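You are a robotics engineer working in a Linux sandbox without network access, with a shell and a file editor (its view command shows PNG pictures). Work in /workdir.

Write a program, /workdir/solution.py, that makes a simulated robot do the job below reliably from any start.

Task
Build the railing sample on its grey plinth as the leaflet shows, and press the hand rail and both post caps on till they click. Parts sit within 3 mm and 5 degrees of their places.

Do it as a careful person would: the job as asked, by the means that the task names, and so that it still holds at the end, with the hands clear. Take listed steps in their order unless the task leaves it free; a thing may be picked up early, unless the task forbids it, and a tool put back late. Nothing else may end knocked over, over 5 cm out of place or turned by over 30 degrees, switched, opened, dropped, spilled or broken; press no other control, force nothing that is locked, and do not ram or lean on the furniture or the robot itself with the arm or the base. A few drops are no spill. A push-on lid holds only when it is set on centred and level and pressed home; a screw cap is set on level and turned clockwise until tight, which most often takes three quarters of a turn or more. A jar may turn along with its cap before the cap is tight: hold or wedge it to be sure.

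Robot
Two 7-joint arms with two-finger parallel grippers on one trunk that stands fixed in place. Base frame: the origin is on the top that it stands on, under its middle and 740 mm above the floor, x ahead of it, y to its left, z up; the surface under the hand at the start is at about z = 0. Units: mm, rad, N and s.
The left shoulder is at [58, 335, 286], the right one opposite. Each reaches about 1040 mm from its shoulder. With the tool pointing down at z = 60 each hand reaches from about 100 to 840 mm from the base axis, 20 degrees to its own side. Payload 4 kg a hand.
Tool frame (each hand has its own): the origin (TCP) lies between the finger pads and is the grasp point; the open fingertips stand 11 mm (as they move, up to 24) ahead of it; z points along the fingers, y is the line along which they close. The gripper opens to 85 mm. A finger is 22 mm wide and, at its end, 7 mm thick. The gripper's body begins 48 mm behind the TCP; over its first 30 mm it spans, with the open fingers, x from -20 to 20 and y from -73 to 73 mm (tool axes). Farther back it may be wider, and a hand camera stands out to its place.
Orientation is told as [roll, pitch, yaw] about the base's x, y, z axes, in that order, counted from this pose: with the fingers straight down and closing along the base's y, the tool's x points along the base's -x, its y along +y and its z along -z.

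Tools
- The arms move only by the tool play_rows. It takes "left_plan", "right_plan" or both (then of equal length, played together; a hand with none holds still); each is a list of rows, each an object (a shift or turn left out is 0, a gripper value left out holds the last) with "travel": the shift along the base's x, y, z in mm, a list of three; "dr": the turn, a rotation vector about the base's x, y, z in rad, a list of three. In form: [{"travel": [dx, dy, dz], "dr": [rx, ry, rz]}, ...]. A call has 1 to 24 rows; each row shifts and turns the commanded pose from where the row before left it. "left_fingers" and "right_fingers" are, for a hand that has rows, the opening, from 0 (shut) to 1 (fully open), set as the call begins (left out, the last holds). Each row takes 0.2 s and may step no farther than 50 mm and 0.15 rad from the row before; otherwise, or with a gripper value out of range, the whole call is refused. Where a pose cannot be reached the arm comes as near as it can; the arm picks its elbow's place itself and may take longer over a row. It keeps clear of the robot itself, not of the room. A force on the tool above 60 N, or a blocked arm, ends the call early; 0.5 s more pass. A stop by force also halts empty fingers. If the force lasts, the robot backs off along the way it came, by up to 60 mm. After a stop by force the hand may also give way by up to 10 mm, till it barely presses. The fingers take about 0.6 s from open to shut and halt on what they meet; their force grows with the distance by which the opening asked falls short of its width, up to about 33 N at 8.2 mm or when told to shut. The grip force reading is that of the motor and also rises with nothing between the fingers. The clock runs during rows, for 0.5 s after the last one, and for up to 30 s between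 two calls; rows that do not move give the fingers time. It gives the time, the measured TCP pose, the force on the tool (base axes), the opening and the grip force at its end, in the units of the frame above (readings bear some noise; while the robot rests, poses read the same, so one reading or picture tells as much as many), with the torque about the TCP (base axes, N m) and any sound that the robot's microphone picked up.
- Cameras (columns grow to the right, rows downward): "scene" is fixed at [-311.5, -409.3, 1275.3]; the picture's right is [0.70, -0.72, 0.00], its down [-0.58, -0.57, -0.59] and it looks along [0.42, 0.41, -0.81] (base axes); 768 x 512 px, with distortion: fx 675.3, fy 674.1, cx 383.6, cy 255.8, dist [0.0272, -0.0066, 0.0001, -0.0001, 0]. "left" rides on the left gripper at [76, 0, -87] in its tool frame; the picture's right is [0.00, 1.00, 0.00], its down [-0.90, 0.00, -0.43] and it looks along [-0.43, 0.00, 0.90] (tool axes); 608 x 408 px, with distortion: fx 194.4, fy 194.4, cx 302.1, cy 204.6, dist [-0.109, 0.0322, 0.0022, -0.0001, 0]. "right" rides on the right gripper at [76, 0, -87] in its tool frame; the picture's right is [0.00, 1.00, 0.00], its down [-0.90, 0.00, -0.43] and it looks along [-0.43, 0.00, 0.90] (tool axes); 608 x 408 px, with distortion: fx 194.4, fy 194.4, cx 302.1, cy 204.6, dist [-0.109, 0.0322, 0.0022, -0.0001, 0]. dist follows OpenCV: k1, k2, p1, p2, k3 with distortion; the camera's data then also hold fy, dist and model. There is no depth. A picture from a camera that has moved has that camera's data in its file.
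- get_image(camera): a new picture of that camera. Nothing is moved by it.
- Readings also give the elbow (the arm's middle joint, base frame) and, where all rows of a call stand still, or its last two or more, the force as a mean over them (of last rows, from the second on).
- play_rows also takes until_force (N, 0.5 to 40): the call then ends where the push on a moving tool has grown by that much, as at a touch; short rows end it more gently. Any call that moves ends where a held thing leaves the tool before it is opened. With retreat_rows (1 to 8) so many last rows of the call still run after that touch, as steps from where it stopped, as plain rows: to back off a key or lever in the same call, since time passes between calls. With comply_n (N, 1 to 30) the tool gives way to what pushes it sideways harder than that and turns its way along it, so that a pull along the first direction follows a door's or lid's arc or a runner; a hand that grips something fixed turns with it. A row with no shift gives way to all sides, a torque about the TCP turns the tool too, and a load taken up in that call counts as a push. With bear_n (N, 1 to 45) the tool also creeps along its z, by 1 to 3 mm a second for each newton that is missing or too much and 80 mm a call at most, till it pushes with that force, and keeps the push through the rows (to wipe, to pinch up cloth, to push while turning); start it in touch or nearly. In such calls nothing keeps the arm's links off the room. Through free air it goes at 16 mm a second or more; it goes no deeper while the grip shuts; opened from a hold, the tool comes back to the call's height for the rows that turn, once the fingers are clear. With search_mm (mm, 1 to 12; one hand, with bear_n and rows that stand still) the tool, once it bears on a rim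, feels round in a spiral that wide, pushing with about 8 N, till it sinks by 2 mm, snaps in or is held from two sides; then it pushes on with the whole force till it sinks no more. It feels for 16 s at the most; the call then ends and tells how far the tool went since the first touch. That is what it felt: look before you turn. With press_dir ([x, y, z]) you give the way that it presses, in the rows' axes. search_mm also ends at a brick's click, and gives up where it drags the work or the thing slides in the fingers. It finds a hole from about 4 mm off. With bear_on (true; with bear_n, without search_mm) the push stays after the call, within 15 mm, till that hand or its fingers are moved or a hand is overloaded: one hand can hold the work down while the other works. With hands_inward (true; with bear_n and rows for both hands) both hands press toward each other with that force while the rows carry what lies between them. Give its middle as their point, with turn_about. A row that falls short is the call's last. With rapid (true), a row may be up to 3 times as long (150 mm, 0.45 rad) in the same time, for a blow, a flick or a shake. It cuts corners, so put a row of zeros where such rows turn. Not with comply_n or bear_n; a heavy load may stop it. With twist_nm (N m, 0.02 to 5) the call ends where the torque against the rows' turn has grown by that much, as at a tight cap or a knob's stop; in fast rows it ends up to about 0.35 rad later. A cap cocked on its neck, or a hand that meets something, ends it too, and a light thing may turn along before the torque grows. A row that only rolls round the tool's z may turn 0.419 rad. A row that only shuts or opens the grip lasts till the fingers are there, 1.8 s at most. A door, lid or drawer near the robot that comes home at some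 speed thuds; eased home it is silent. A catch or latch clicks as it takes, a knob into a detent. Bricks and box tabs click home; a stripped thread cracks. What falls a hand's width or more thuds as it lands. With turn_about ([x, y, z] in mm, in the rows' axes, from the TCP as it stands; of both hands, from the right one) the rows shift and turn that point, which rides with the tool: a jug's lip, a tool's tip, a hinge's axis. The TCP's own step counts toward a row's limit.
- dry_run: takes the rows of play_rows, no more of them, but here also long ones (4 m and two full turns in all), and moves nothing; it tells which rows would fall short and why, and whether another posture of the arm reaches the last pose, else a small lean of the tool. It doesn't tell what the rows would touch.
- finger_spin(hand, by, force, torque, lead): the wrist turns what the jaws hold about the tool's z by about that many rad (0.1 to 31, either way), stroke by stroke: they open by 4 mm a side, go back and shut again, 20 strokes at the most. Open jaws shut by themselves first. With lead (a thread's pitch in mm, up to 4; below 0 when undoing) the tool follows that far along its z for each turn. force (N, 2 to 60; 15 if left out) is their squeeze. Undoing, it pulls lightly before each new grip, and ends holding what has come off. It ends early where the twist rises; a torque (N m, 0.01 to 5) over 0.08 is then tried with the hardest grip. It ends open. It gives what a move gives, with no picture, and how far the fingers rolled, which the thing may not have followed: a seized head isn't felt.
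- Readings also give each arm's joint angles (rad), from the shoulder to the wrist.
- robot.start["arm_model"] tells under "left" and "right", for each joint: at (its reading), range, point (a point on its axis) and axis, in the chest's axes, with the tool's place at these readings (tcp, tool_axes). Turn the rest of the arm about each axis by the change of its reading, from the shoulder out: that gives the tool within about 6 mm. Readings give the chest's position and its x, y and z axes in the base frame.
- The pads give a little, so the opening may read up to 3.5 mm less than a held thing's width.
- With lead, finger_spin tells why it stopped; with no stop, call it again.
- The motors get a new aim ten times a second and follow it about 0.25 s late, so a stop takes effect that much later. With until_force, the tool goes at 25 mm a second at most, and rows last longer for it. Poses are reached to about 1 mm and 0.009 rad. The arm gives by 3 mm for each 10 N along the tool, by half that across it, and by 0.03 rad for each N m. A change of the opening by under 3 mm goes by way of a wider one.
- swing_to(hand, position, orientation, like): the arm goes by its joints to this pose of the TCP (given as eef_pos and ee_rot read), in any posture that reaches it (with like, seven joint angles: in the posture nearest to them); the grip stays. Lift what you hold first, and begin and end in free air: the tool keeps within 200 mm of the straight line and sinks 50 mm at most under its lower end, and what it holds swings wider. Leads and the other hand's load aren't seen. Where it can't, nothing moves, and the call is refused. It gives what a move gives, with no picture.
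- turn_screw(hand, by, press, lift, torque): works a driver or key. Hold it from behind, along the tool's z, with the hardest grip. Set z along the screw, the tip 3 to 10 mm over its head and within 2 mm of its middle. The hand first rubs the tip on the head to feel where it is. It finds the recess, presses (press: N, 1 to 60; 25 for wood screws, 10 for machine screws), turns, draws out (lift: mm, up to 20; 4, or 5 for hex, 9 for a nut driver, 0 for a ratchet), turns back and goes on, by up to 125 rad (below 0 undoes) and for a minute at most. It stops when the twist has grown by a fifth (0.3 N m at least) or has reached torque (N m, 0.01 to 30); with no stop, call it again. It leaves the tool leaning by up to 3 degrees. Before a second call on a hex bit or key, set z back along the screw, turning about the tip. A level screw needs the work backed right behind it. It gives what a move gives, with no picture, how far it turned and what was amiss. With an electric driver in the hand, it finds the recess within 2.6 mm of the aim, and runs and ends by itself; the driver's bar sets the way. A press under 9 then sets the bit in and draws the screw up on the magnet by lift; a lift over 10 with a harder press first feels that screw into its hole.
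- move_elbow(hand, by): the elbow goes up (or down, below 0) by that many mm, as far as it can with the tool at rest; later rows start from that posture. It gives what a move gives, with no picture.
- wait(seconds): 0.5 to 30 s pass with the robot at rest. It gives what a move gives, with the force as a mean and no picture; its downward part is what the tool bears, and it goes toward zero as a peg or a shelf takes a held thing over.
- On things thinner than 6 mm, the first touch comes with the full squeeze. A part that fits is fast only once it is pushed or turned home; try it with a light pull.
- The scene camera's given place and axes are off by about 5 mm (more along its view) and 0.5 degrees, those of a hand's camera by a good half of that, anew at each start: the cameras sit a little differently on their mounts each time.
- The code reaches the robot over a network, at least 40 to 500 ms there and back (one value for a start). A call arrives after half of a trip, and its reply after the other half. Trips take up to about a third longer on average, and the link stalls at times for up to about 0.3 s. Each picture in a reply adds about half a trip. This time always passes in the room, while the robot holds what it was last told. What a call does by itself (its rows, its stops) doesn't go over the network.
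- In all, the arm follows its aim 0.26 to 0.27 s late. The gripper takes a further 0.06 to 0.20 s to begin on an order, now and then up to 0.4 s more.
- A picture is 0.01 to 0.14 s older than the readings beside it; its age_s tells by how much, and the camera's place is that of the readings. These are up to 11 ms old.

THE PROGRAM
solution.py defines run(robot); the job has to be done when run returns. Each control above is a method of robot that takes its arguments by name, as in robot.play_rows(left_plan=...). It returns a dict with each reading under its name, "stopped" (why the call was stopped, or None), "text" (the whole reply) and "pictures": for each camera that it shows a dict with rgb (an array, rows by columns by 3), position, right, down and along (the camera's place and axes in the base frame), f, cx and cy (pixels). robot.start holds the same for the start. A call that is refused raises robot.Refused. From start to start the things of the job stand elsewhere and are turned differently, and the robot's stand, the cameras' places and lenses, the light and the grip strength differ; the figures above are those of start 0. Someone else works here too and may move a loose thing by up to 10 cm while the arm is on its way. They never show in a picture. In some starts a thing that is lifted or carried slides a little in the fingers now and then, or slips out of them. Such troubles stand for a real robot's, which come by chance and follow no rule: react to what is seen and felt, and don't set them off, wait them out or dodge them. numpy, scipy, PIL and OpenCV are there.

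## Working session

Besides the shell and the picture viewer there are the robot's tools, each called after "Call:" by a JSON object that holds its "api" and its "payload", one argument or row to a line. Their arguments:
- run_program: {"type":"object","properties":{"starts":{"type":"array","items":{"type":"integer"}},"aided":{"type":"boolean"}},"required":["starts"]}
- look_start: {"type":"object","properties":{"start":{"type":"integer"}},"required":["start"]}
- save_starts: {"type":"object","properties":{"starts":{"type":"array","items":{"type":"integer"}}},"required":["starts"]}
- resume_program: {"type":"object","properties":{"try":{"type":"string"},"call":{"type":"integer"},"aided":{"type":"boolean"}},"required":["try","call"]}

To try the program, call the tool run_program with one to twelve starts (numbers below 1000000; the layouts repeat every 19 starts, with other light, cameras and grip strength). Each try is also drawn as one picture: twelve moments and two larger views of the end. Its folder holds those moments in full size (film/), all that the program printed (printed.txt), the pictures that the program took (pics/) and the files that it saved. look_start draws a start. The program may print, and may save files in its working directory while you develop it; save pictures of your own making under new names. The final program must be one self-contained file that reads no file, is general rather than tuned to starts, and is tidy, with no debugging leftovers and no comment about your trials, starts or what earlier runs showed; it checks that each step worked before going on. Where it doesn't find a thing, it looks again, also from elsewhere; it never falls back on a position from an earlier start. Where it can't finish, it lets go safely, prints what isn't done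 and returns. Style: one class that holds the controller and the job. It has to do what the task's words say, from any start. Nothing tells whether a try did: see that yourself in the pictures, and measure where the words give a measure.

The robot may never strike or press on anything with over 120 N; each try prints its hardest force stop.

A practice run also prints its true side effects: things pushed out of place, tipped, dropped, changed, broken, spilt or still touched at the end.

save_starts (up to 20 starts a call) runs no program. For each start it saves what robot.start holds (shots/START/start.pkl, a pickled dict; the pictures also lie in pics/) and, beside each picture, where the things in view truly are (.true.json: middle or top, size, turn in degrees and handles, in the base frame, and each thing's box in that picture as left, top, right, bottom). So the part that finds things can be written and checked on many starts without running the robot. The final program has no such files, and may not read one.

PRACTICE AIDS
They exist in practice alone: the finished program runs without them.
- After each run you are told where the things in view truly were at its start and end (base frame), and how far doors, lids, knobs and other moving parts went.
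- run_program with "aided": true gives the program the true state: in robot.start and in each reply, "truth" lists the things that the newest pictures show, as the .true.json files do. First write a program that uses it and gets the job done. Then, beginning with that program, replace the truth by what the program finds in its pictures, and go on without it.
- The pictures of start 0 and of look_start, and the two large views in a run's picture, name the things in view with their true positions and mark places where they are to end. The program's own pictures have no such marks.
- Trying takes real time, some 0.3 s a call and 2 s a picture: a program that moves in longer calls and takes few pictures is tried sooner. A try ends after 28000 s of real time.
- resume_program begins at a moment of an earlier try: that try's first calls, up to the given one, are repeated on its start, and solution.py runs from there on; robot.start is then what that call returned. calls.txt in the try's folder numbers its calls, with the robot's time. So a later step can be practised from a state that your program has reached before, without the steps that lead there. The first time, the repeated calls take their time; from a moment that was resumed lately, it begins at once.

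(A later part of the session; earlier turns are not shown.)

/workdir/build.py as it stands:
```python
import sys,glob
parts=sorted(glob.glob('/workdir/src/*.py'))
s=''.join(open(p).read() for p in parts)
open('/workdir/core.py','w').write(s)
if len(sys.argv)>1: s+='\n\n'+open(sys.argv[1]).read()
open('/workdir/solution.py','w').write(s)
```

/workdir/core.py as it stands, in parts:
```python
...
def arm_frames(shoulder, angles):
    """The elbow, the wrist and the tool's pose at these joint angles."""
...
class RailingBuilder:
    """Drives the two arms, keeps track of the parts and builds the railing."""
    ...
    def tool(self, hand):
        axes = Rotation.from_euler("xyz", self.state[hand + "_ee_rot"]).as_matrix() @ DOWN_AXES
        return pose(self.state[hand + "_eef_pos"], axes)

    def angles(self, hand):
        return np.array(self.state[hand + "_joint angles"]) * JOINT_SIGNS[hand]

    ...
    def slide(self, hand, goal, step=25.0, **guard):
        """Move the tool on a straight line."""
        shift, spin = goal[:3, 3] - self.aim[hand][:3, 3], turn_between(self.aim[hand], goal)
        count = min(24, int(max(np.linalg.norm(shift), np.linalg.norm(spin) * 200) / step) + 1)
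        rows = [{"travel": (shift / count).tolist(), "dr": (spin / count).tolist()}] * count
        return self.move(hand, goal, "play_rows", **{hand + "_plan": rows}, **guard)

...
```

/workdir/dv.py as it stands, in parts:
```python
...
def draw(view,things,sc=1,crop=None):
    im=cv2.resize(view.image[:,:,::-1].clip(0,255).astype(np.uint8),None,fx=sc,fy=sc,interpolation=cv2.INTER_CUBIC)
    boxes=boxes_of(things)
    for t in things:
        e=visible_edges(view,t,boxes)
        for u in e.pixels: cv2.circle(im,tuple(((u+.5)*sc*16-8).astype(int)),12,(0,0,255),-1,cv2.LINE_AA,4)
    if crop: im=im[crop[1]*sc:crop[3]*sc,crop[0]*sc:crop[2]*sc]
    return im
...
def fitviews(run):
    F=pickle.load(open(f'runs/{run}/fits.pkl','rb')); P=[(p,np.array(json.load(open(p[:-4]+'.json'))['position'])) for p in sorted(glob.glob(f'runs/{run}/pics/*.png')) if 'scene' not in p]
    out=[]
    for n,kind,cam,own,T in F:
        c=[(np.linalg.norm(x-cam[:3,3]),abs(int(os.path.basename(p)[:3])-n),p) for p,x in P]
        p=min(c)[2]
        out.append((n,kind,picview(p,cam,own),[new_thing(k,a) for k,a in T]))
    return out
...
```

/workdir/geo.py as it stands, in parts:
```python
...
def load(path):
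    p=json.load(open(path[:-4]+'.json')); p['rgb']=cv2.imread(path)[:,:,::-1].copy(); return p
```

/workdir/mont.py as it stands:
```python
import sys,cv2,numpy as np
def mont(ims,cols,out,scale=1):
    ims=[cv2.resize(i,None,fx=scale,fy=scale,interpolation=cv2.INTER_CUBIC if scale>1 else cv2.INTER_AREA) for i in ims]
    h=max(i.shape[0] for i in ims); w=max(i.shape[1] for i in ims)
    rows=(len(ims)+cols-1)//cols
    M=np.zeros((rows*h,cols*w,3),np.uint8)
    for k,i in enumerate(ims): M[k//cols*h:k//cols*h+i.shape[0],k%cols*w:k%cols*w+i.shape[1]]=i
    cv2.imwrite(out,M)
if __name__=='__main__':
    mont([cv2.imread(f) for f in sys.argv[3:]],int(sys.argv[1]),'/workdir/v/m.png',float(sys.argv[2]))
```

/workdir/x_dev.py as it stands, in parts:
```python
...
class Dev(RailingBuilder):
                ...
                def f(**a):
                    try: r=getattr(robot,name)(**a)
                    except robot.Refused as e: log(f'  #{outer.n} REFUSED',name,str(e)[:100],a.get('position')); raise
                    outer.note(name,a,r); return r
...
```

```bash
cd /workdir; grep -v '^  #' runs/012_start7/log.txt | grep -v '^  \|^SURV' | cut -c1-150 | grep -v PICK; awk '/PICK.*top rail/{f=1} f' runs/012_start7/log.txt | grep -v '^  File\|^    ' | cut -c1-170 | tail -48
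```

```text
MISSING []
INSERT #44 skirt True (0.4 0.2 0.4)(-0.1 0.0 -0.0) clicks 0
INSERT #67 skirt True (0.5 -0.0 0.3)(0.2 0.1 0.2) clicks 0
INSERT #87 block True (1.4 -0.1 -1.2)(-0.3 -0.0 -0.1) clicks 0
INSERT #113 block True (0.6 0.0 0.1)(0.0 -0.1 -0.0) clicks 0
INSERT #138 sleeve True (0.2 1.6 -0.2)(0.2 0.2 0.2) clicks 0
INSERT #161 sleeve True (-0.2 -1.1 0.1)(-0.0 0.1 0.1) clicks 0
INSERT #187 bottom rail True (0.3 -0.5 -0.4)(-0.2 0.0 -0.3) clicks 0
INSERT #207 baluster True (1.0 -0.8 -2.9)(0.2 -0.1 0.2) clicks 0
INSERT #227 baluster True (0.5 -0.6 -3.8)(0.0 -0.0 -0.0) clicks 0
INSERT #249 baluster True (0.3 -0.8 -3.6)(-0.1 -0.1 -0.0) clicks 0
INSERT #273 baluster True (2.8 -0.7 -4.8)(-0.1 -0.6 0.2) clicks 0
INSERT #295 baluster True (1.6 -0.8 -4.4)(-0.2 -0.6 -0.1) clicks 0
INSERT #320 baluster True (1.8 -0.2 -3.9)(-0.1 -0.0 0.1) clicks 0
INSERT #344 baluster True (2.1 -1.2 -3.5)(-0.5 -0.3 0.3) clicks 0
INSERT #368 top rail True (-0.2 -0.5 1.2)(-0.2 -0.2 0.1) clicks 0
INSERT #396 hand rail False (0.9 -44.7 -3.1)(0.6 1.6 1.6) clicks 0
TROUBLE #399 the plinth is not where it was
Traceback (most recent call last):
<run_path>.Trouble: the plinth is not where it was

During handling of the above exception, another exception occurred:

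Traceback (most recent call last):
RuntimeError: still held

  #367 648s  l uf=8 d=(-0.1 0.0 -30.0) > (387.1 -31.4 195.6) F(0.2 0.6 -0.2) w 28.0 TOUCH
  #368 650s  l uf=12 d=(0.0 0.0 -12.0) > (387.0 -31.7 195.5) F(-0.1 -0.6 0.6) w 28.0 TOUCH
INSERT #368 top rail True (-0.2 -0.5 1.2)(-0.2 -0.2 0.1) clicks 0
  #369 651s  l fingers=44 > (387.0 -31.7 195.5) F(0.4 -0.4 1.2) w 44.5 
  #370 653s  l d=(0.0 0.0 60.0) > (386.6 -31.2 255.0) F(0.0 -0.2 0.2) w 44.5 
  #371 fit top rail (-0.1 -0.2 -0.3)(-0.2 0.1 0.1) sup 0.82 gaps 0.00 seen 129
PICK #371 hand rail left (292.9 403.0 -0.0) pitch -0.2 open 59 59 to (386.3 -31.2 172.4) cost 2.0 cpu 87
  #372 655s  l fingers=59 > (386.3 -31.4 255.2) F(0.3 -0.4 0.4) w 59.2 
  #373 658s sw l  > (295.5 403.3 294.0) F(0.5 -0.7 -0.5) w 59.2 
  #374 662s  l d=(0.0 0.0 -240.0) > (296.4 403.3 53.5) F(0.3 0.2 -0.6) w 59.2 
  #375 fit hand rail (-0.2 -3.4 0.0)(-0.0 -0.0 -0.3) sup 0.51 gaps 0.00 seen 65
  #376 663s  l d=(0.0 3.4 -4.0) > (296.4 405.8 50.1) F(0.2 0.3 1.0) w 59.2 
  #377 664s  l d=(-0.2 0.8 0.2) > (296.4 407.3 50.1) F(0.8 0.4 -0.6) w 59.2 
  #378 665s  l d=(-0.2 -0.7 0.2) > (295.2 406.2 50.7) F(0.1 -0.4 -1.1) w 59.2 
  #379 667s  l uf=5 d=(1.0 0.4 -21.5) > (297.2 407.0 29.1) F(-0.4 -0.8 -0.2) w 59.2 
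  #380 669s  l fingers=0 > (297.0 406.9 29.0) F(0.1 0.3 1.0) w 41.8 
  #381 670s  l d=(0.8 0.3 29.8) > (297.9 408.4 59.0) F(0.7 -0.2 -1.5) w 41.8 
  #382 676s  l d=(0.9 1.5 255.0) > (298.1 409.9 314.0) F(0.1 -0.1 -0.9) w 41.8 
  #383 679s sw l  > (388.2 -35.3 265.7) F(0.0 -0.3 0.3) w 41.8 
  #384 682s  l uf=8 d=(-0.1 0.0 -43.0) > (388.0 -34.7 222.2) F(-0.4 -0.2 -0.4) w 41.8 
  #385 fit hand rail (0.1 0.2 -4.0)(-0.2 0.0 -0.1) sup 0.77 gaps 0.00 seen 45
  #385 fit plinth (0.4 -0.2 0.1)(0.0 0.0 -0.1) sup 0.78 gaps 0.00 seen 75
  #385 fit top rail (-0.1 -0.3 0.0)(-0.0 -0.0 -0.1) sup 0.70 gaps 0.00 seen 28
  #386 684s  l uf=8 d=(0.9 0.4 4.0) > (389.3 -34.5 226.8) F(-0.4 -0.6 -0.9) w 41.8 
  #387 688s  l uf=8 d=(-1.6 -0.5 0.0) > (391.2 -34.1 229.2) F(4.1 -0.1 -0.7) w 41.8 
  #388 689s  l d=(-3.9 -1.0 -4.8) > (386.4 -35.6 224.3) F(4.7 0.7 0.4) w 42.6 
  #389 690s  l d=(0.9 0.5 0.1) > (387.5 -35.2 224.1) F(4.7 -0.2 0.0) w 42.6 
  #390 692s  l uf=8 d=(-0.1 0.0 -26.0) > (392.1 -34.8 218.2) F(5.1 0.1 -0.1) w 42.6 TOUCH
  #391 695s  l bear_n=8 search_mm=4 d=(0.0 0.0 0.0) > (405.4 -34.9 209.4) F(6.1 0.1 -2.1) w 42.6 it sank and bears again, or is held from two sides; the commanded pose is
  #392 697s  l uf=8 d=(-18.1 -0.2 -11.0) > (404.1 -34.8 209.3) F(6.4 0.3 0.9) w 42.6 TOUCH
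  #393 700s  l uf=20 d=(0.0 0.0 -16.0) > (412.0 -34.6 207.8) F(6.2 -0.5 -0.5) w 42.6 TOUCH
  #394 704s  l uf=30 d=(0.0 0.0 -21.0) > (419.5 -34.5 204.9) F(15.0 1.8 25.8) w 42.6 
  #395 708s  l uf=40 d=(0.0 0.0 -26.0) > (426.4 -34.5 203.2) F(1.4 -0.6 0.6) w 42.0 the force on the tool passed its limit at 61 N (the readings are from after the stop);
  #396 725s  l bear_n=8 search_mm=4 d=(0.0 0.0 0.0) > (432.4 -33.7 202.2) F(-0.8 0.3 6.2) w 42.0 
INSERT #396 hand rail False (0.9 -44.7 -3.1)(0.6 1.6 1.6) clicks 0
  #397 727s  l d=(-45.0 -1.4 25.2) > (390.4 -32.4 222.9) F(4.9 -0.7 -1.9) w 42.0 
  #398 731s  l d=(-1.4 -2.3 4.5) > (388.4 -36.8 228.3) F(3.1 0.3 1.1) w 42.0 
  #399 fit hand rail (4.0 0.1 -0.2)(-0.1 1.9 -0.2) sup 0.93 gaps 0.00 seen 48
  #399 fit plinth FAILED sup 0.21 gaps 0.07 seen 66
TROUBLE #399 the plinth is not where it was
Traceback (most recent call last):
<run_path>.Trouble: the plinth is not where it was

During handling of the above exception, another exception occurred:

Traceback (most recent call last):
RuntimeError: still held
```

View /workdir/runs/012_start7/film.png

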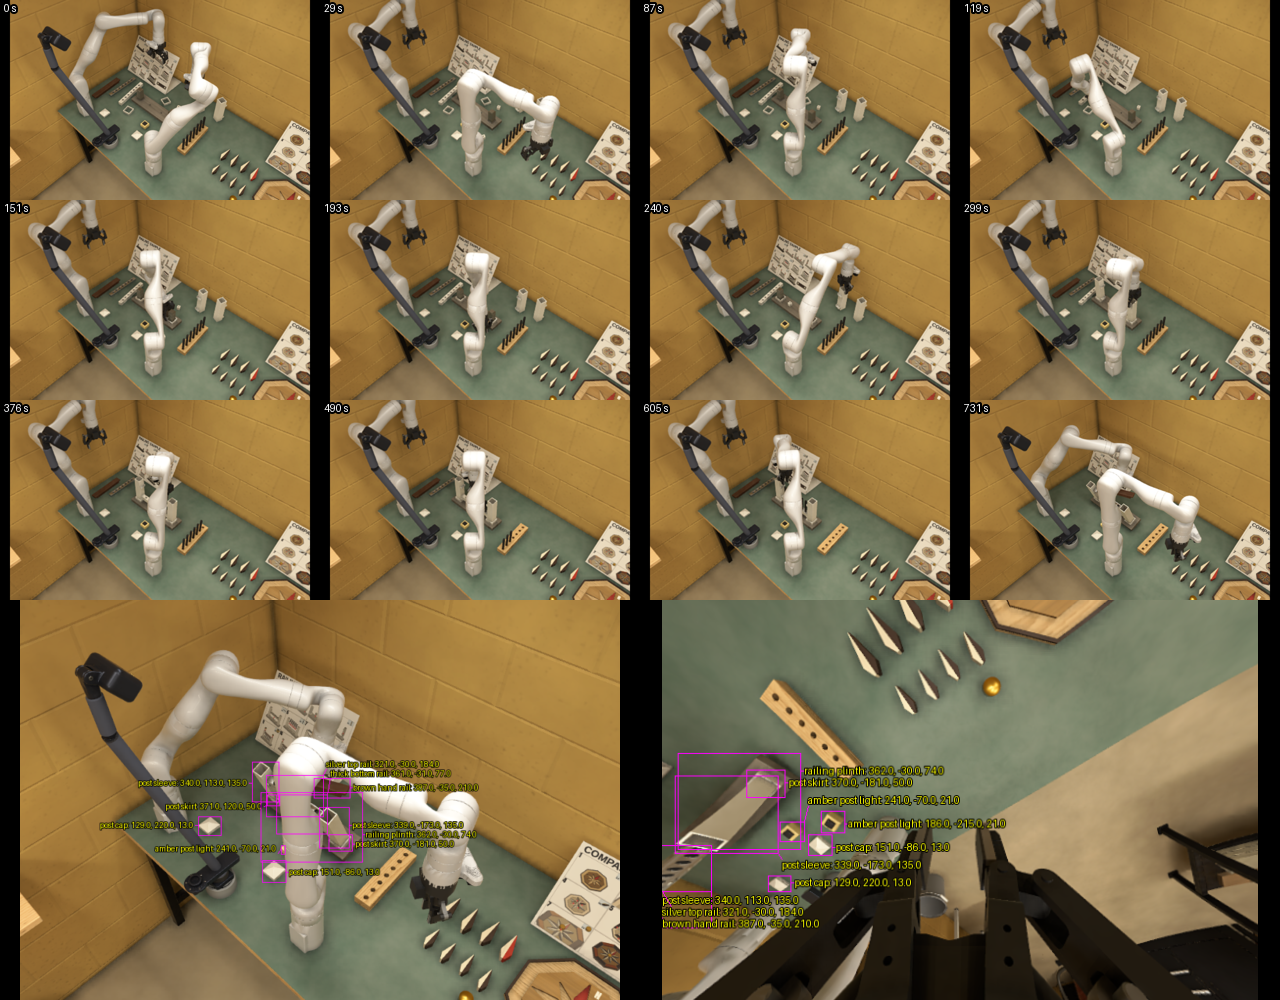

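```bash
cd /workdir && awk '/PICK #25/{f=1} /PICK #27/{f=0} f' runs/012_start7/log.txt | cut -c1-130 | tail -16; echo START0; awk '/PICK/{f=1} f' runs/012_start0/log.txt | grep -v '^  File\|^    ' | cut -c1-170 | head -30; grep MISS runs/012_start*/log.txt
```

```text
  #264 472s  r fingers=0 > (373.3 -374.3 135.3) F(-0.2 0.4 0.5) w 14.1 
  #265 473s  r d=(0.1 0.5 28.8) > (374.9 -374.8 164.6) F(0.5 0.0 0.2) w 14.1 
  #266 474s  r d=(1.6 -0.5 14.3) > (375.3 -374.9 179.3) F(-0.7 -0.4 0.0) w 14.1 
  #267 479s sw r  > (386.9 -31.4 354.6) F(0.6 -0.2 -0.3) w 14.1 
  #268 481s sw r  > (387.5 -32.4 224.4) F(-0.2 -0.8 0.0) w 14.1 
  #269 fit baluster (0.5 0.0 -1.8)(0.2 -1.0 -0.0) sup 0.88 gaps 0.00 seen 47
  #269 fit plinth (0.3 0.1 0.0)(0.0 0.0 -0.1) sup 0.81 gaps 0.04 seen 232
  #269 fit bottom rail (-0.2 -0.0 0.0)(0.0 0.0 0.0) sup 0.94 gaps 0.00 seen 83
  #270 483s  r d=(-0.4 1.8 -11.2) > (387.2 -30.0 213.1) F(-0.4 -0.1 0.6) w 14.1 
  #271 484s  r uf=8 d=(-0.0 0.0 -4.0) > (387.2 -30.3 209.7) F(-0.1 0.2 -0.2) w 14.1 
  #272 488s  r uf=8 d=(-0.1 0.0 -29.0) > (386.8 -30.1 184.2) F(-0.8 -1.2 5.5) w 14.1 
  #273 490s  r uf=12 d=(0.0 0.0 -12.0) > (387.2 -28.7 182.7) F(1.2 0.6 0.2) w 14.1 TOUCH
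INSERT #273 baluster True (2.8 -0.7 -4.8)(-0.1 -0.6 0.2) clicks 0
  #274 491s  r fingers=30 > (387.3 -30.4 182.8) F(0.3 -0.8 0.4) w 30.4 
  #275 493s  r d=(0.1 -1.7 60.1) > (386.8 -31.4 242.9) F(-0.4 -0.5 -0.2) w 30.4 
  #276 fit baluster (-0.7 0.6 -0.2)(0.1 -0.4 0.1) sup 0.70 gaps 0.00 seen 26
START0
PICK #25 skirt right (472.9 229.3 0.0) pitch 0.5 open 72 72 to (336.7 69.6 28.0) cost 4.1 cpu 38
  #26 113s  r fingers=72 > (403.9 -46.8 330.2) F(0.1 -0.5 0.8) w 72.3 
  #27 116s sw r  > (450.8 234.3 68.8) F(-0.4 -0.2 0.7) w 72.1 
  #28 118s  r d=(0.0 0.0 -20.0) > (449.9 233.9 47.6) F(-0.3 -0.2 0.4) w 72.1 
  #29 119s  r d=(0.8 0.6 1.5) > (450.8 235.0 49.6) F(0.5 0.9 0.6) w 72.4 
  #30 fit skirt (2.5 0.2 0.0)(0.0 0.0 -0.1) sup 0.72 gaps 0.00 seen 122
  #31 121s  r d=(-2.5 0.4 -4.0) > (448.8 234.5 46.3) F(0.2 -0.3 -1.1) w 72.1 
  #32 123s  r uf=5 d=(0.0 0.0 -18.0) > (450.1 236.2 28.5) F(-0.3 0.1 -1.1) w 72.1 
  #33 125s  r fingers=0 > (449.9 236.2 29.0) F(-0.3 0.3 0.9) w 56.1 
  #34 127s  r d=(1.7 1.3 31.9) > (450.0 236.6 59.7) F(0.3 -0.3 -1.7) w 56.1 
  #35 128s  r d=(0.1 0.4 15.7) > (449.8 236.8 75.3) F(0.1 -0.3 -0.5) w 56.1 
  #36 132s sw r  > (282.8 161.8 279.6) F(-0.2 -1.2 0.0) w 56.1 
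  #37 134s sw r  > (336.6 90.7 172.2) F(-0.2 0.3 0.8) w 56.1 
  #38 fit skirt (-0.8 -0.2 3.2)(0.1 0.6 0.3) sup 0.90 gaps 0.00 seen 122
  #38 fit plinth (2.2 0.1 0.0)(0.0 -0.0 0.2) sup 0.82 gaps 0.00 seen 42
  #39 137s  r d=(0.2 2.8 -15.9) > (336.6 93.9 155.8) F(0.4 -0.8 0.0) w 56.1 
  #40 140s  r uf=8 d=(0.0 0.0 -17.0) > (336.8 93.0 138.7) F(0.5 -1.3 -0.8) w 56.1 
  #41 143s  r uf=8 d=(0.0 0.0 -63.5) > (336.8 94.6 76.0) F(0.1 0.3 -1.2) w 56.1 
  #42 147s  r uf=8 d=(0.0 0.0 -29.0) > (336.3 93.9 56.7) F(0.1 -0.2 0.7) w 56.1 TOUCH
  #43 164s  r bear_n=8 search_mm=4 d=(0.0 0.0 0.0) > (338.8 92.8 57.2) F(-10.9 8.5 8.1) w 56.1 
INSERT #43 skirt False (-1.0 -1.6 3.1)(0.8 -0.2 0.2) clicks 0
  #44 169s  r d=(0.6 -0.1 112.9) > (346.7 85.9 163.2) F(0.5 0.4 0.3) w 56.1 
  #45 fit skirt (-0.5 -0.0 0.4)(0.0 0.4 -0.0) sup 0.95 gaps 0.00 seen 122
  #45 fit plinth (-1.1 -2.0 0.1)(0.0 0.0 0.3) sup 0.76 gaps 0.00 seen 42
  #46 172s  r d=(-7.0 6.9 -6.5) > (338.9 92.4 157.1) F(0.4 0.5 0.1) w 56.1 
  #47 173s  r d=(0.8 0.4 -0.4) > (340.6 92.3 157.3) F(0.2 0.9 0.2) w 56.1 
  #48 174s  r d=(-0.9 0.5 -0.6) > (339.4 93.0 156.8) F(-0.4 -0.2 0.1) w 56.1 
  #49 177s  r uf=8 d=(0.3 -0.2 -17.1) > (340.1 92.7 140.3) F(-0.5 1.1 -0.2) w 56.1 
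  #50 180s  r uf=8 d=(-0.0 -0.0 -63.5) > (339.7 92.3 75.3) F(0.0 0.8 -1.3) w 56.1 
  #51 184s  r uf=8 d=(-0.0 -0.0 -29.0) > (340.4 93.1 56.8) F(0.3 0.8 0.2) w 56.1 TOUCH
runs/012_start0/log.txt:MISSING []
runs/012_start10/log.txt:MISSING []
runs/012_start2/log.txt:MISSING []
runs/012_start2/log.txt:MISSING ['sleeve']
runs/012_start2/log.txt:MISSING ['sleeve']
runs/012_start2/log.txt:MISSING ['sleeve']
runs/012_start2/log.txt:MISSING ['sleeve']
runs/012_start7/log.txt:MISSING []
```

```bash
cd /workdir && awk '/PICK.*sleeve/{f=1} f' runs/012_start2/log.txt | grep -v '^  File\|^    ' | cut -c1-190 | awk '/^LOOK/{s=1;print} /^FOUND/{s=0} !s' | head -48; tail -22 runs/012_start10/log.txt | grep -v '^  File\|^    ' | cut -c1-150; awk '/^TROUBLE/{exit} 1' runs/012_start10/log.txt | tail -12 | cut -c1-150
```

```text
PICK #110 sleeve left (604.4 -102.4 0.0) pitch 0.2 open 60 60 to (386.8 219.9 31.7) cost 1.6 cpu 49
  #111 231s  l fingers=60 > (393.4 15.3 124.6) F(0.3 -0.1 0.0) w 60.1 
  #112 234s sw l  > (494.2 8.1 280.4) F(1.0 -0.4 0.0) w 60.1 
  #113 236s sw l  > (601.2 -102.7 242.6) F(0.1 -1.1 -0.8) w 60.1 
  #114 237s  l d=(0.0 -0.0 -20.0) > (601.2 -102.5 222.1) F(0.2 -0.2 0.8) w 60.3 
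  #115 fit sleeve (0.0 -0.8 -0.0)(0.0 0.0 0.1) sup 0.93 gaps 0.00 seen 73
  #116 238s  l d=(-0.8 0.0 -4.0) > (600.9 -102.2 218.6) F(-0.7 -0.7 0.0) w 60.3 
  #117 241s  l uf=5 d=(0.0 0.0 -36.7) > (601.0 -101.2 182.1) F(0.1 0.0 0.1) w 60.3 
  #118 242s  l fingers=0 > (600.9 -101.4 182.3) F(0.4 -0.3 0.2) w 43.8 
  #119 244s  l d=(0.6 0.6 30.2) > (601.2 -100.7 211.4) F(-0.4 -0.6 -2.7) w 43.8 
  #120 245s  l d=(0.3 0.7 14.1) > (601.4 -100.8 226.6) F(0.1 -0.5 -2.3) w 43.8 
  #121 248s sw l  > (486.2 126.5 332.2) F(0.2 -1.3 1.7) w 0.0 the held thing left the tool; the commanded pose is now the measured one heard: thud
TROUBLE #121 the sleeve slipped out of the fingers
  #122 249s  l fingers=44 > (487.0 125.7 330.5) F(0.3 -0.1 0.2) w 43.4 
  #123 250s  l d=(0.8 -0.8 38.3) > (487.4 125.2 369.6) F(0.0 -0.3 -0.5) w 43.4 
LOOK #123 [[490.0, 126.0], [519.0, 69.0], [547.0, 12.0], [576.0, -45.0], [604.0, -101.0]]
FOUND []
PICK #181 sleeve right (88.2 -198.7 0.0) pitch -0.2 open 60 60 to (386.8 -80.1 31.9) cost 3.6 cpu 120
  #182 404s sw l  > (450.9 415.0 400.0) F(0.4 0.0 0.0) w 43.4 
  #183 406s sw l  > (212.9 459.0 449.9) F(-0.3 0.2 -0.7) w 43.4 
  #184 407s  r fingers=60 > (145.5 -638.3 400.0) F(-0.6 -0.9 0.6) w 60.4 
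  #185 411s sw r  > (290.0 -397.3 400.3) F(0.0 0.3 -0.1) w 60.4 
  #186 416s sw r  > (89.4 -195.6 242.7) F(-1.0 -0.5 0.9) w 60.4 
  #187 417s  r d=(0.0 0.0 -20.0) > (88.5 -196.7 222.6) F(-0.1 -0.8 -0.6) w 60.4 
  #188 418s  r d=(0.7 1.1 0.2) > (89.7 -195.4 222.8) F(-0.3 0.2 0.6) w 60.4 
  #189 419s  r d=(-0.5 -0.2 0.0) > (89.7 -195.6 222.6) F(-0.8 -0.5 -0.3) w 60.4 
  #190 fit sleeve (0.5 1.2 0.0)(-0.0 0.0 0.2) sup 0.93 gaps 0.00 seen 91
  #191 420s  r d=(0.5 -0.9 -3.8) > (90.1 -195.9 219.3) F(-0.5 -0.9 -0.1) w 60.4 
  #192 421s  r d=(0.1 -0.6 -0.5) > (89.9 -196.3 219.3) F(0.3 -0.2 1.0) w 60.4 
  #193 422s  r d=(0.3 -0.2 -0.5) > (90.7 -197.1 218.1) F(0.1 -0.1 -0.3) w 60.4 
  #194 424s  r uf=5 d=(-0.5 0.6 -36.0) > (89.0 -196.4 182.1) F(0.3 0.2 0.2) w 60.4 
  #195 426s  r fingers=0 > (89.1 -196.1 182.0) F(-0.4 1.0 0.9) w 44.0 
  #196 428s  r d=(-1.1 0.4 29.9) > (88.0 -195.7 212.8) F(0.2 0.7 -2.0) w 44.0 
  #197 429s  r d=(-1.1 0.4 15.8) > (86.7 -195.5 228.4) F(0.1 -0.2 -0.9) w 44.0 
  #198 433s sw r  > (185.2 -125.7 400.0) F(0.2 0.8 0.3) w 0.0 the held thing left the tool; the commanded pose is now the measured one heard: thud
TROUBLE #198 the sleeve slipped out of the fingers
  #199 434s  r fingers=44 > (185.2 -125.7 399.9) F(1.0 0.5 -0.8) w 44.1 
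  #200 435s  r d=(0.0 0.0 39.9) > (185.7 -126.2 440.3) F(-0.3 -0.1 0.2) w 44.1 
LOOK #200 [[217.0, -116.0], [173.0, -144.0], [130.0, -171.0], [86.0, -199.0]]
<run_path>.Trouble: the right arm finds no free way

During handling of the above exception, another exception occurred:

Traceback (most recent call last):
RuntimeError: still held

PICK #303 baluster right (538.0 -276.6 8.0) pitch 0.0 open 30 30 to (386.8 230.5 57.4) cost 0.9 cpu 86
  #304 574s  r fingers=30 > (386.7 197.8 242.0) F(-1.0 -0.2 -0.7) w 30.1 
  #305 577s sw r  > (538.3 -276.9 189.6) F(0.3 0.3 -0.4) w 30.1 
  #306 578s  r d=(0.0 0.0 -20.0) > (537.6 -276.8 170.2) F(-0.2 -0.6 0.3) w 30.1 
  #307 fit baluster (-0.5 0.3 -0.0)(-0.0 -0.0 -0.0) sup 0.83 gaps 0.00 seen 31
  #308 580s  r d=(-0.5 -0.3 -4.0) > (537.1 -277.9 166.3) F(0.3 0.3 -0.9) w 30.1 
  #309 580s  r d=(0.3 1.0 -0.6) > (537.3 -276.1 165.6) F(-0.1 0.6 -0.4) w 30.1 
  #310 581s  r d=(0.1 -0.8 0.1) > (537.1 -276.2 165.4) F(-0.8 0.0 -0.6) w 30.1 
  #311 584s  r uf=5 d=(0.0 0.0 -29.2) > (537.6 -277.5 135.1) F(0.6 -0.4 -0.2) w 30.1 
  #312 585s  r fingers=0 > (537.7 -277.1 135.0) F(0.9 1.3 0.3) w 14.0 
  #313 586s  r d=(0.3 -0.2 28.5) > (538.2 -277.3 164.6) F(-0.1 -0.5 0.5) w 14.0 
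  #314 587s  r d=(0.5 -0.2 14.6) > (539.2 -277.2 179.3) F(0.6 -1.0 0.1) w 14.0 
```

```bash
cd /workdir && cat >> dv.py <<'E'
def callviews(run,b,n0,n1,width=44):
    out=[]
    for p in sorted(glob.glob(f'runs/{run}/pics/*.png')):
        if 'scene' in p: continue
        out.append(p)
    return out
E
ls runs/012_start2/pics/*.png | wc -l; ls runs/012_start2/pics/*.png | sed 's/.*pics.//; s/.png//' | tr '\n' ' '; grep -c get_image runs/012_start2/calls.txt; awk '/^LOOK/{s=1} /^FOUND/{exit} s' runs/012_start2/log.txt | cut -c1-50 | tr -s ' ' | tr '\n' ' '
```

```text
65
000_left 000_right 000_scene 006_left 009_left 011_left 015_left 018_left 020_left 024_right 027_right 030_right 032_right 039_right 049_right 059_right 068_left 077_left 089_left 095_left 104_left 110_left 115_left 125_left 133_left 138_left 149_left 152_left 154_left 156_left 158_left 161_left 163_left 165_left 167_left 169_left 173_left 175_left 178_right 180_right 183_right 185_right 188_right 190_right 192_right 194_right 196_right 198_right 200_right 205_left 207_left 209_left 211_left 221_right 234_right 236_right 238_right 240_right 243_right 245_right 247_right 250_right 252_right 254_right 256_right 62
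LOOK #123 [[490.0, 126.0], [519.0, 69.0], [547.0,   #124 252s sw l > (338.8 50.7 289.9) F(-1.1 -0.9  #126 254s sw l > (348.9 163.1 290.5) F(-0.1 -0.  #128 256s sw l > (498.7 162.9 289.5) F(0.3 0.2   #130 258s sw l > (498.9 12.5 289.3) F(0.3 -0.1   #132 261s sw l > (498.8 -137.2 290.3) F(0.6 0.3 MISSING ['sleeve']  #134 276s sw l > (349.4 -137.2 290.8) F(-0.5 1.  #136 279s sw l > (199.2 13.2 290.0) F(0.1 0.3 -  #138 281s sw l > (227.5 135.1 289.8) F(-0.7 -0.  #140 284s sw l > (415.3 274.9 290.0) F(-0.2 0.2  #142 286s sw l > (565.0 274.2 289.4) F(0.2 -0.6  #144 289s sw l > (590.9 228.1 399.8) F(-0.2 0.3  #145 291s sw l > (676.8 134.6 289.7) F(0.0 -0.2  #147 295s sw l > (638.6 50.9 290.2) F(0.6 -0.8   #149 299s sw l > (212.4 458.8 449.6) F(-0.5 -1.  #150 304s sw r > (377.2 -183.4 289.6) F(0.3 -0.  #152 306s sw r > (527.5 -183.6 289.8) F(0.6 -0.  #154 309s sw r > (648.8 -210.8 289.4) F(-0.7 0.  #156 311s sw r > (649.6 -60.8 289.6) F(0.1 -0.4 MISSING ['sleeve']  #158 337s sw r > (648.8 -360.7 289.8) F(-0.5 -0  #160 340s sw r > (499.6 -361.0 289.9) F(-1.2 0.  #162 342s sw r > (349.4 -361.1 290.3) F(-0.5 -0  #164 345s sw r > (188.4 -249.2 289.8) F(-0.4 -0  #166 347s sw r > (198.9 -136.8 290.0) F(-0.5 -0  #168 349s sw r > (76.9 -14.9 290.0) F(-0.6 -0.1  #170 351s sw r > (76.0 135.2 289.7) F(0.1 -0.2   #172 356s sw r > (393.2 -108.7 399.9) F(-0.3 0.  #173 361s sw r > (145.2 -638.2 400.1) F(0.3 -0.  #174 364s sw l > (198.8 313.0 289.8) F(0.2 0.6   #176 367s sw l > (377.0 435.1 289.6) F(-1.2 0.3  #178 369s sw l > (527.0 434.9 289.3) F(-1.3 0.4  #180 372s sw l > (649.2 312.9 290.0) F(-0.7 -0. MISSING ['sleeve'] 
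```

View /workdir/runs/012_start2/film.png

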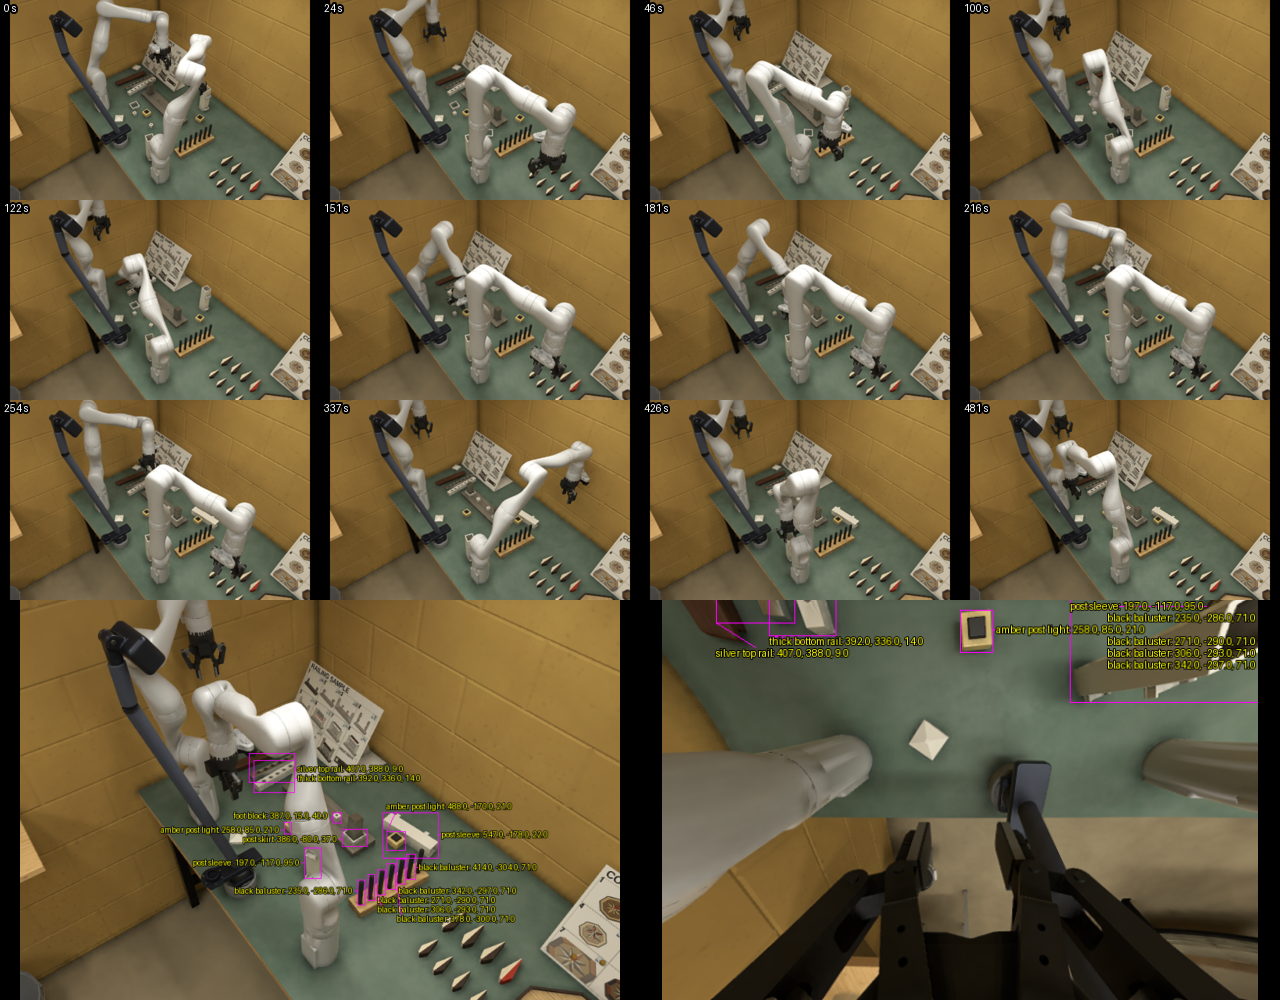

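```bash
cd /workdir && cat > x_t.py <<'E'
import pickle
def run(robot):
    b=RailingBuilder.__new__(RailingBuilder); vars(b).update(pickle.load(open('/workdir/runs/012_start2/state_123.pkl','rb'))); b.robot=robot
    end=b.angles('left'); b.state.update(robot.start); start=b.angles('left'); b.aim['left']=b.tool('left'); b.held=None
    ims=[]
    for a in np.linspace(start,end,13)[1:]:
        b.slide('left',arm_frames(b.shoulder['left'],a)[2],step=15); s=b.state
        print(s['clock'],s['left_eef_pos'],s['left_contact_force'],s['left_ft_torque'],s['left_width'],(s['stopped'] or '')[:60])
        robot.get_image(camera='scene')
        if s['left_width']<5: break
    robot.wait(seconds=2); robot.get_image(camera='scene')
E
python build.py x_t.py
```

```text
(no output)
```

Call:
{"api": "resume_program", "payload": {
  "try": "012_start2",
  "call": 120
}}

```text
start 2: the program ran to its end; ended at 251 s after 10 calls; force stops 0; side effects: none; picture: runs/013_start2/film.png
truly, at the start (base frame, mm): post skirt middle [238.0, 204.0, 9.0], turned -97.0 degrees; post sleeve middle [86.0, -205.0, 95.0], turned -108.0 degrees; foot block middle [223.0, -14.0, 12.0], turned 117.0 degrees; amber post light middle [507.0, -166.0, 21.0], turned -79.0 degrees; post skirt middle [274.0, -130.0, 9.0], turned 51.0 degrees; post sleeve middle [603.0, -109.0, 95.0], turned -96.0 degrees; foot block middle [196.0, 138.0, 12.0], turned -6.0 degrees; amber post light middle [258.0, 85.0, 21.0], turned 96.0 degrees; thick bottom rail middle [392.0, 336.0, 14.0], turned 4.0 degrees; silver top rail middle [407.0, 388.0, 9.0], turned 0.0 degrees; black baluster middle [235.0, -286.0, 71.0], turned -96.0 degrees; black baluster middle [271.0, -290.0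, 71.0], turned -96.0 degrees; black baluster middle [306.0, -293.0, 71.0], turned -96.0 degrees; black baluster middle [342.0, -297.0, 71.0], turned -96.0 degrees; black baluster middle [378.0, -300.0, 71.0], turned -96.0 degrees; black baluster middle [414.0, -304.0, 71.0], turned -96.0 degrees
truly, at the end (base frame, mm): post skirt middle [386.0, -79.0, 37.0], turned 180.0 degrees; post sleeve middle [86.0, -205.0, 95.0], turned -108.0 degrees; foot block middle [386.0, 125.0, 40.0], turned -180.0 degrees; amber post light middle [507.0, -166.0, 21.0], turned -79.0 degrees; post skirt middle [387.0, 220.0, 37.0], turned 90.0 degrees; post sleeve middle [594.0, -52.0, 95.0], turned -94.0 degrees; foot block middle [387.0, 15.0, 40.0], turned 90.0 degrees; amber post light middle [258.0, 85.0, 21.0], turned 96.0 degrees; thick bottom rail middle [392.0, 336.0, 14.0], turned 4.0 degrees; silver top rail middle [407.0, 388.0, 9.0], turned 0.0 degrees; black baluster middle [235.0, -286.0, 71.0], turned -96.0 degrees; black baluster middle [271.0, -290.0, 71.0], turned -96.0 degrees; black baluster middle [306.0, -293.0, 71.0], turned -96.0 degrees; black baluster middle [342.0, -297.0, 71.0], turned -96.0 degrees; black baluster middle [378.0, -300.0, 71.0], turned -96.0 degrees; black baluster middle [414.0, -304.0, 71.0], turned -96.0 degrees
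244.0 [600.3, -80.1, 244.2] [0.6, 0.2, -1.7] [0.01, 0.0, 0.03] 43.9 
245.3 [595.7, -60.9, 259.4] [0.2, -1.2, -1.8] [-0.01, 0.01, 0.03] 43.9 
246.8 [589.5, -41.6, 274.1] [0.1, 0.4, 0.6] [0.02, -0.03, 0.05] 27.5 
247.8 [590.1, -42.2, 274.0] [0.2, 0.4, -0.2] [0.04, -0.01, 0.0] 0.0 stopped in row 1 (left hand): the held thing left the tool;
```

```bash
cd /workdir && python - <<'E'
from dv import *
F=[f for f in fitviews('012_start7') if f[1]=='hand rail']
ims=[]
for n,kind,v,T in F[:2]:
    ims+=[draw(v,[T[0]],2,(120,0,480,330))]
mont(ims,2,'v/m.png',0.9)
E
cat > x_t.py <<'E'
def run(robot):
    seen={}
    for c in('left','right','scene'):
        r=robot.get_image(camera=c)
        for t in r['truth']:
            if t['name'] not in seen: seen[t['name']]=1; print({k:v for k,v in t.items() if k not in('box','boxes')})
E
python build.py x_t.py
```

```text
(no output)
```

View /workdir/v/m.png

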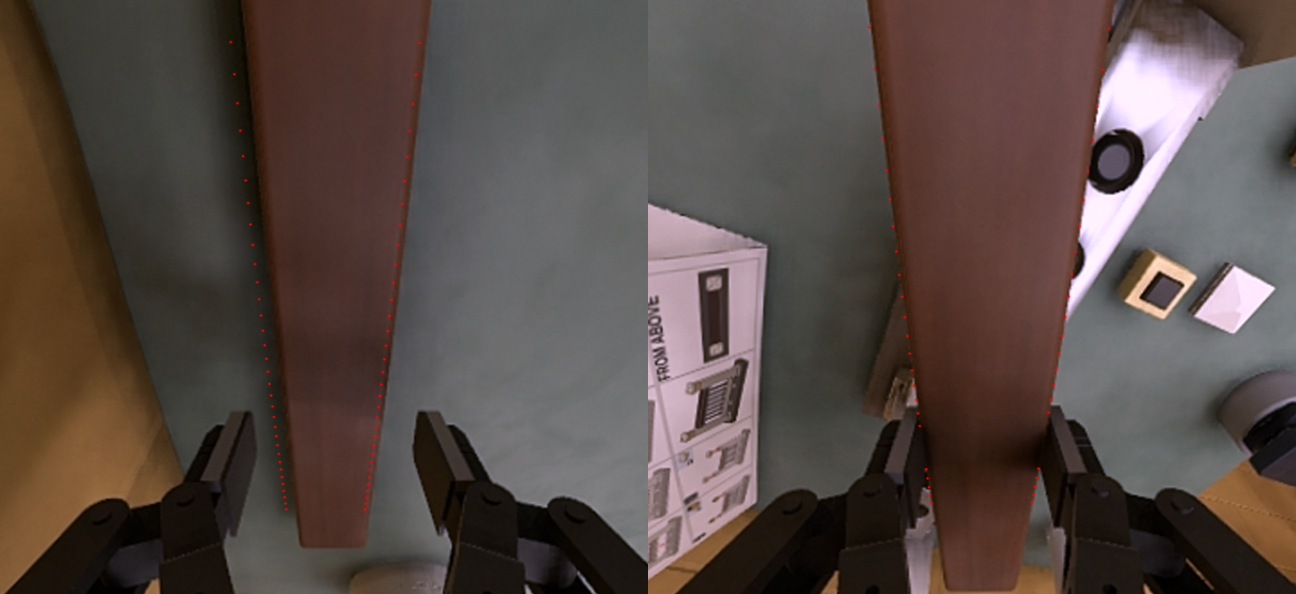

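Call:
{"api": "resume_program", "payload": {
  "try": "012_start7",
  "call": 385,
  "aided": true
}}

```text
start 7: the program ran to its end; ended at 680 s after 3 calls; force stops 0; side effects: rail hand is still touched; picture: runs/014_start7/film.png
truly, at the start (base frame, mm): post skirt middle [258.0, 113.0, 9.0], turned -80.0 degrees; post sleeve middle [607.0, -251.0, 95.0], turned 164.0 degrees; foot block middle [517.0, -133.0, 12.0], turned -71.0 degrees; amber post light middle [241.0, -70.0, 21.0], turned 180.0 degrees; post skirt middle [503.0, -22.0, 9.0], turned -21.0 degrees; post sleeve middle [635.0, -392.0, 95.0], turned -21.0 degrees; foot block middle [256.0, -225.0, 12.0], turned -118.0 degrees; amber post light middle [186.0, -215.0, 21.0], turned -168.0 degrees; thick bottom rail middle [383.0, 220.0, 14.0], turned 8.0 degrees; silver top rail middle [390.0, 323.0, 9.0], turned 0.0 degrees; black baluster middle [267.0, -379.0, 71.0], turned -88.0 degrees; black baluster middle [303.0, -377.0, 71.0], turned -88.0 degrees; black baluster middle [339.0, -376.0, 71.0], turned -88.0 degrees; black baluster middle [375.0, -374.0, 71.0], turned -88.0 degrees; black baluster middle [411.0, -373.0, 71.0], turned -88.0 degrees; black baluster middle [447.0, -371.0, 71.0], turned -88.0 degrees
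truly, at the end (base frame, mm): post skirt middle [385.0, -180.0, 37.0], turned 180.0 degrees; post sleeve middle [387.0, 113.0, 127.0], turned -90.0 degrees; amber post light middle [241.0, -70.0, 21.0], turned 180.0 degrees; post skirt middle [386.0, 119.0, 37.0], turned 0.0 degrees; post sleeve middle [386.0, -173.0, 127.0], turned 90.0 degrees; amber post light middle [186.0, -215.0, 21.0], turned -168.0 degrees; thick bottom rail middle [386.0, -31.0, 65.0], turned -90.0 degrees; silver top rail middle [387.0, -31.0, 177.0], turned -90.0 degrees; black baluster middle [387.0, 62.0, 120.0], turned -5.0 degrees; black baluster middle [386.0, 31.0, 120.0], turned -9.0 degrees; black baluster middle [386.0, 0.0, 120.0], turned 7.0 degrees; black baluster middle [386.0, -31.0, 120.0], turned -3.0 degrees; black baluster middle [386.0, -62.0, 120.0], turned -7.0 degrees; black baluster middle [386.0, -93.0, 120.0], turned -23.0 degrees; black baluster middle [386.0, -124.0, 120.0], turned -29.0 degrees; post cap middle [151.0, -86.0, 13.0], turned -88.0 degrees
{'name': 'post skirt', 'centre': [385.0, -180.0, 37.0], 'size': [56.0, 56.0, 18.0], 'yaw': 180.0, 'tilt': 0, 'foot_top_z': [28.0, 46.0]}
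{'name': 'post sleeve', 'centre': [387.0, 113.0, 127.0], 'size': [58.0, 44.0, 190.0], 'yaw': -90.0, 'tilt': 0, 'foot_top_z': [32.0, 222.0]}
{'name': 'foot block', 'centre': [386.0, -85.0, 40.0], 'size': [22.0, 22.0, 24.0], 'yaw': -90.0, 'tilt': 0, 'foot_top_z': [28.0, 52.0]}
{'name': 'amber post light', 'centre': [241.0, -70.0, 21.0], 'size': [44.0, 44.0, 41.0], 'yaw': 180.0, 'tilt': 0, 'foot_top_z': [0.0, 41.0]}
{'name': 'thick bottom rail', 'centre': [386.0, -31.0, 65.0], 'size': [254.0, 28.0, 27.0], 'yaw': -90.0, 'tilt': 0, 'foot_top_z': [52.0, 79.0]}
{'name': 'silver top rail', 'centre': [387.0, -31.0, 177.0], 'size': [254.0, 28.0, 18.0], 'yaw': -90.0, 'tilt': 0, 'foot_top_z': [168.0, 186.0]}
{'name': 'black baluster', 'centre': [387.0, 62.0, 120.0], 'size': [14.0, 14.0, 126.0], 'yaw': -5.0, 'tilt': 0, 'foot_top_z': [57.0, 183.0]}
{'name': 'post cap', 'centre': [151.0, -86.0, 13.0], 'size': [54.0, 54.0, 25.0], 'yaw': -88.0, 'tilt': 0, 'foot_top_z': [0.0, 25.0]}
```

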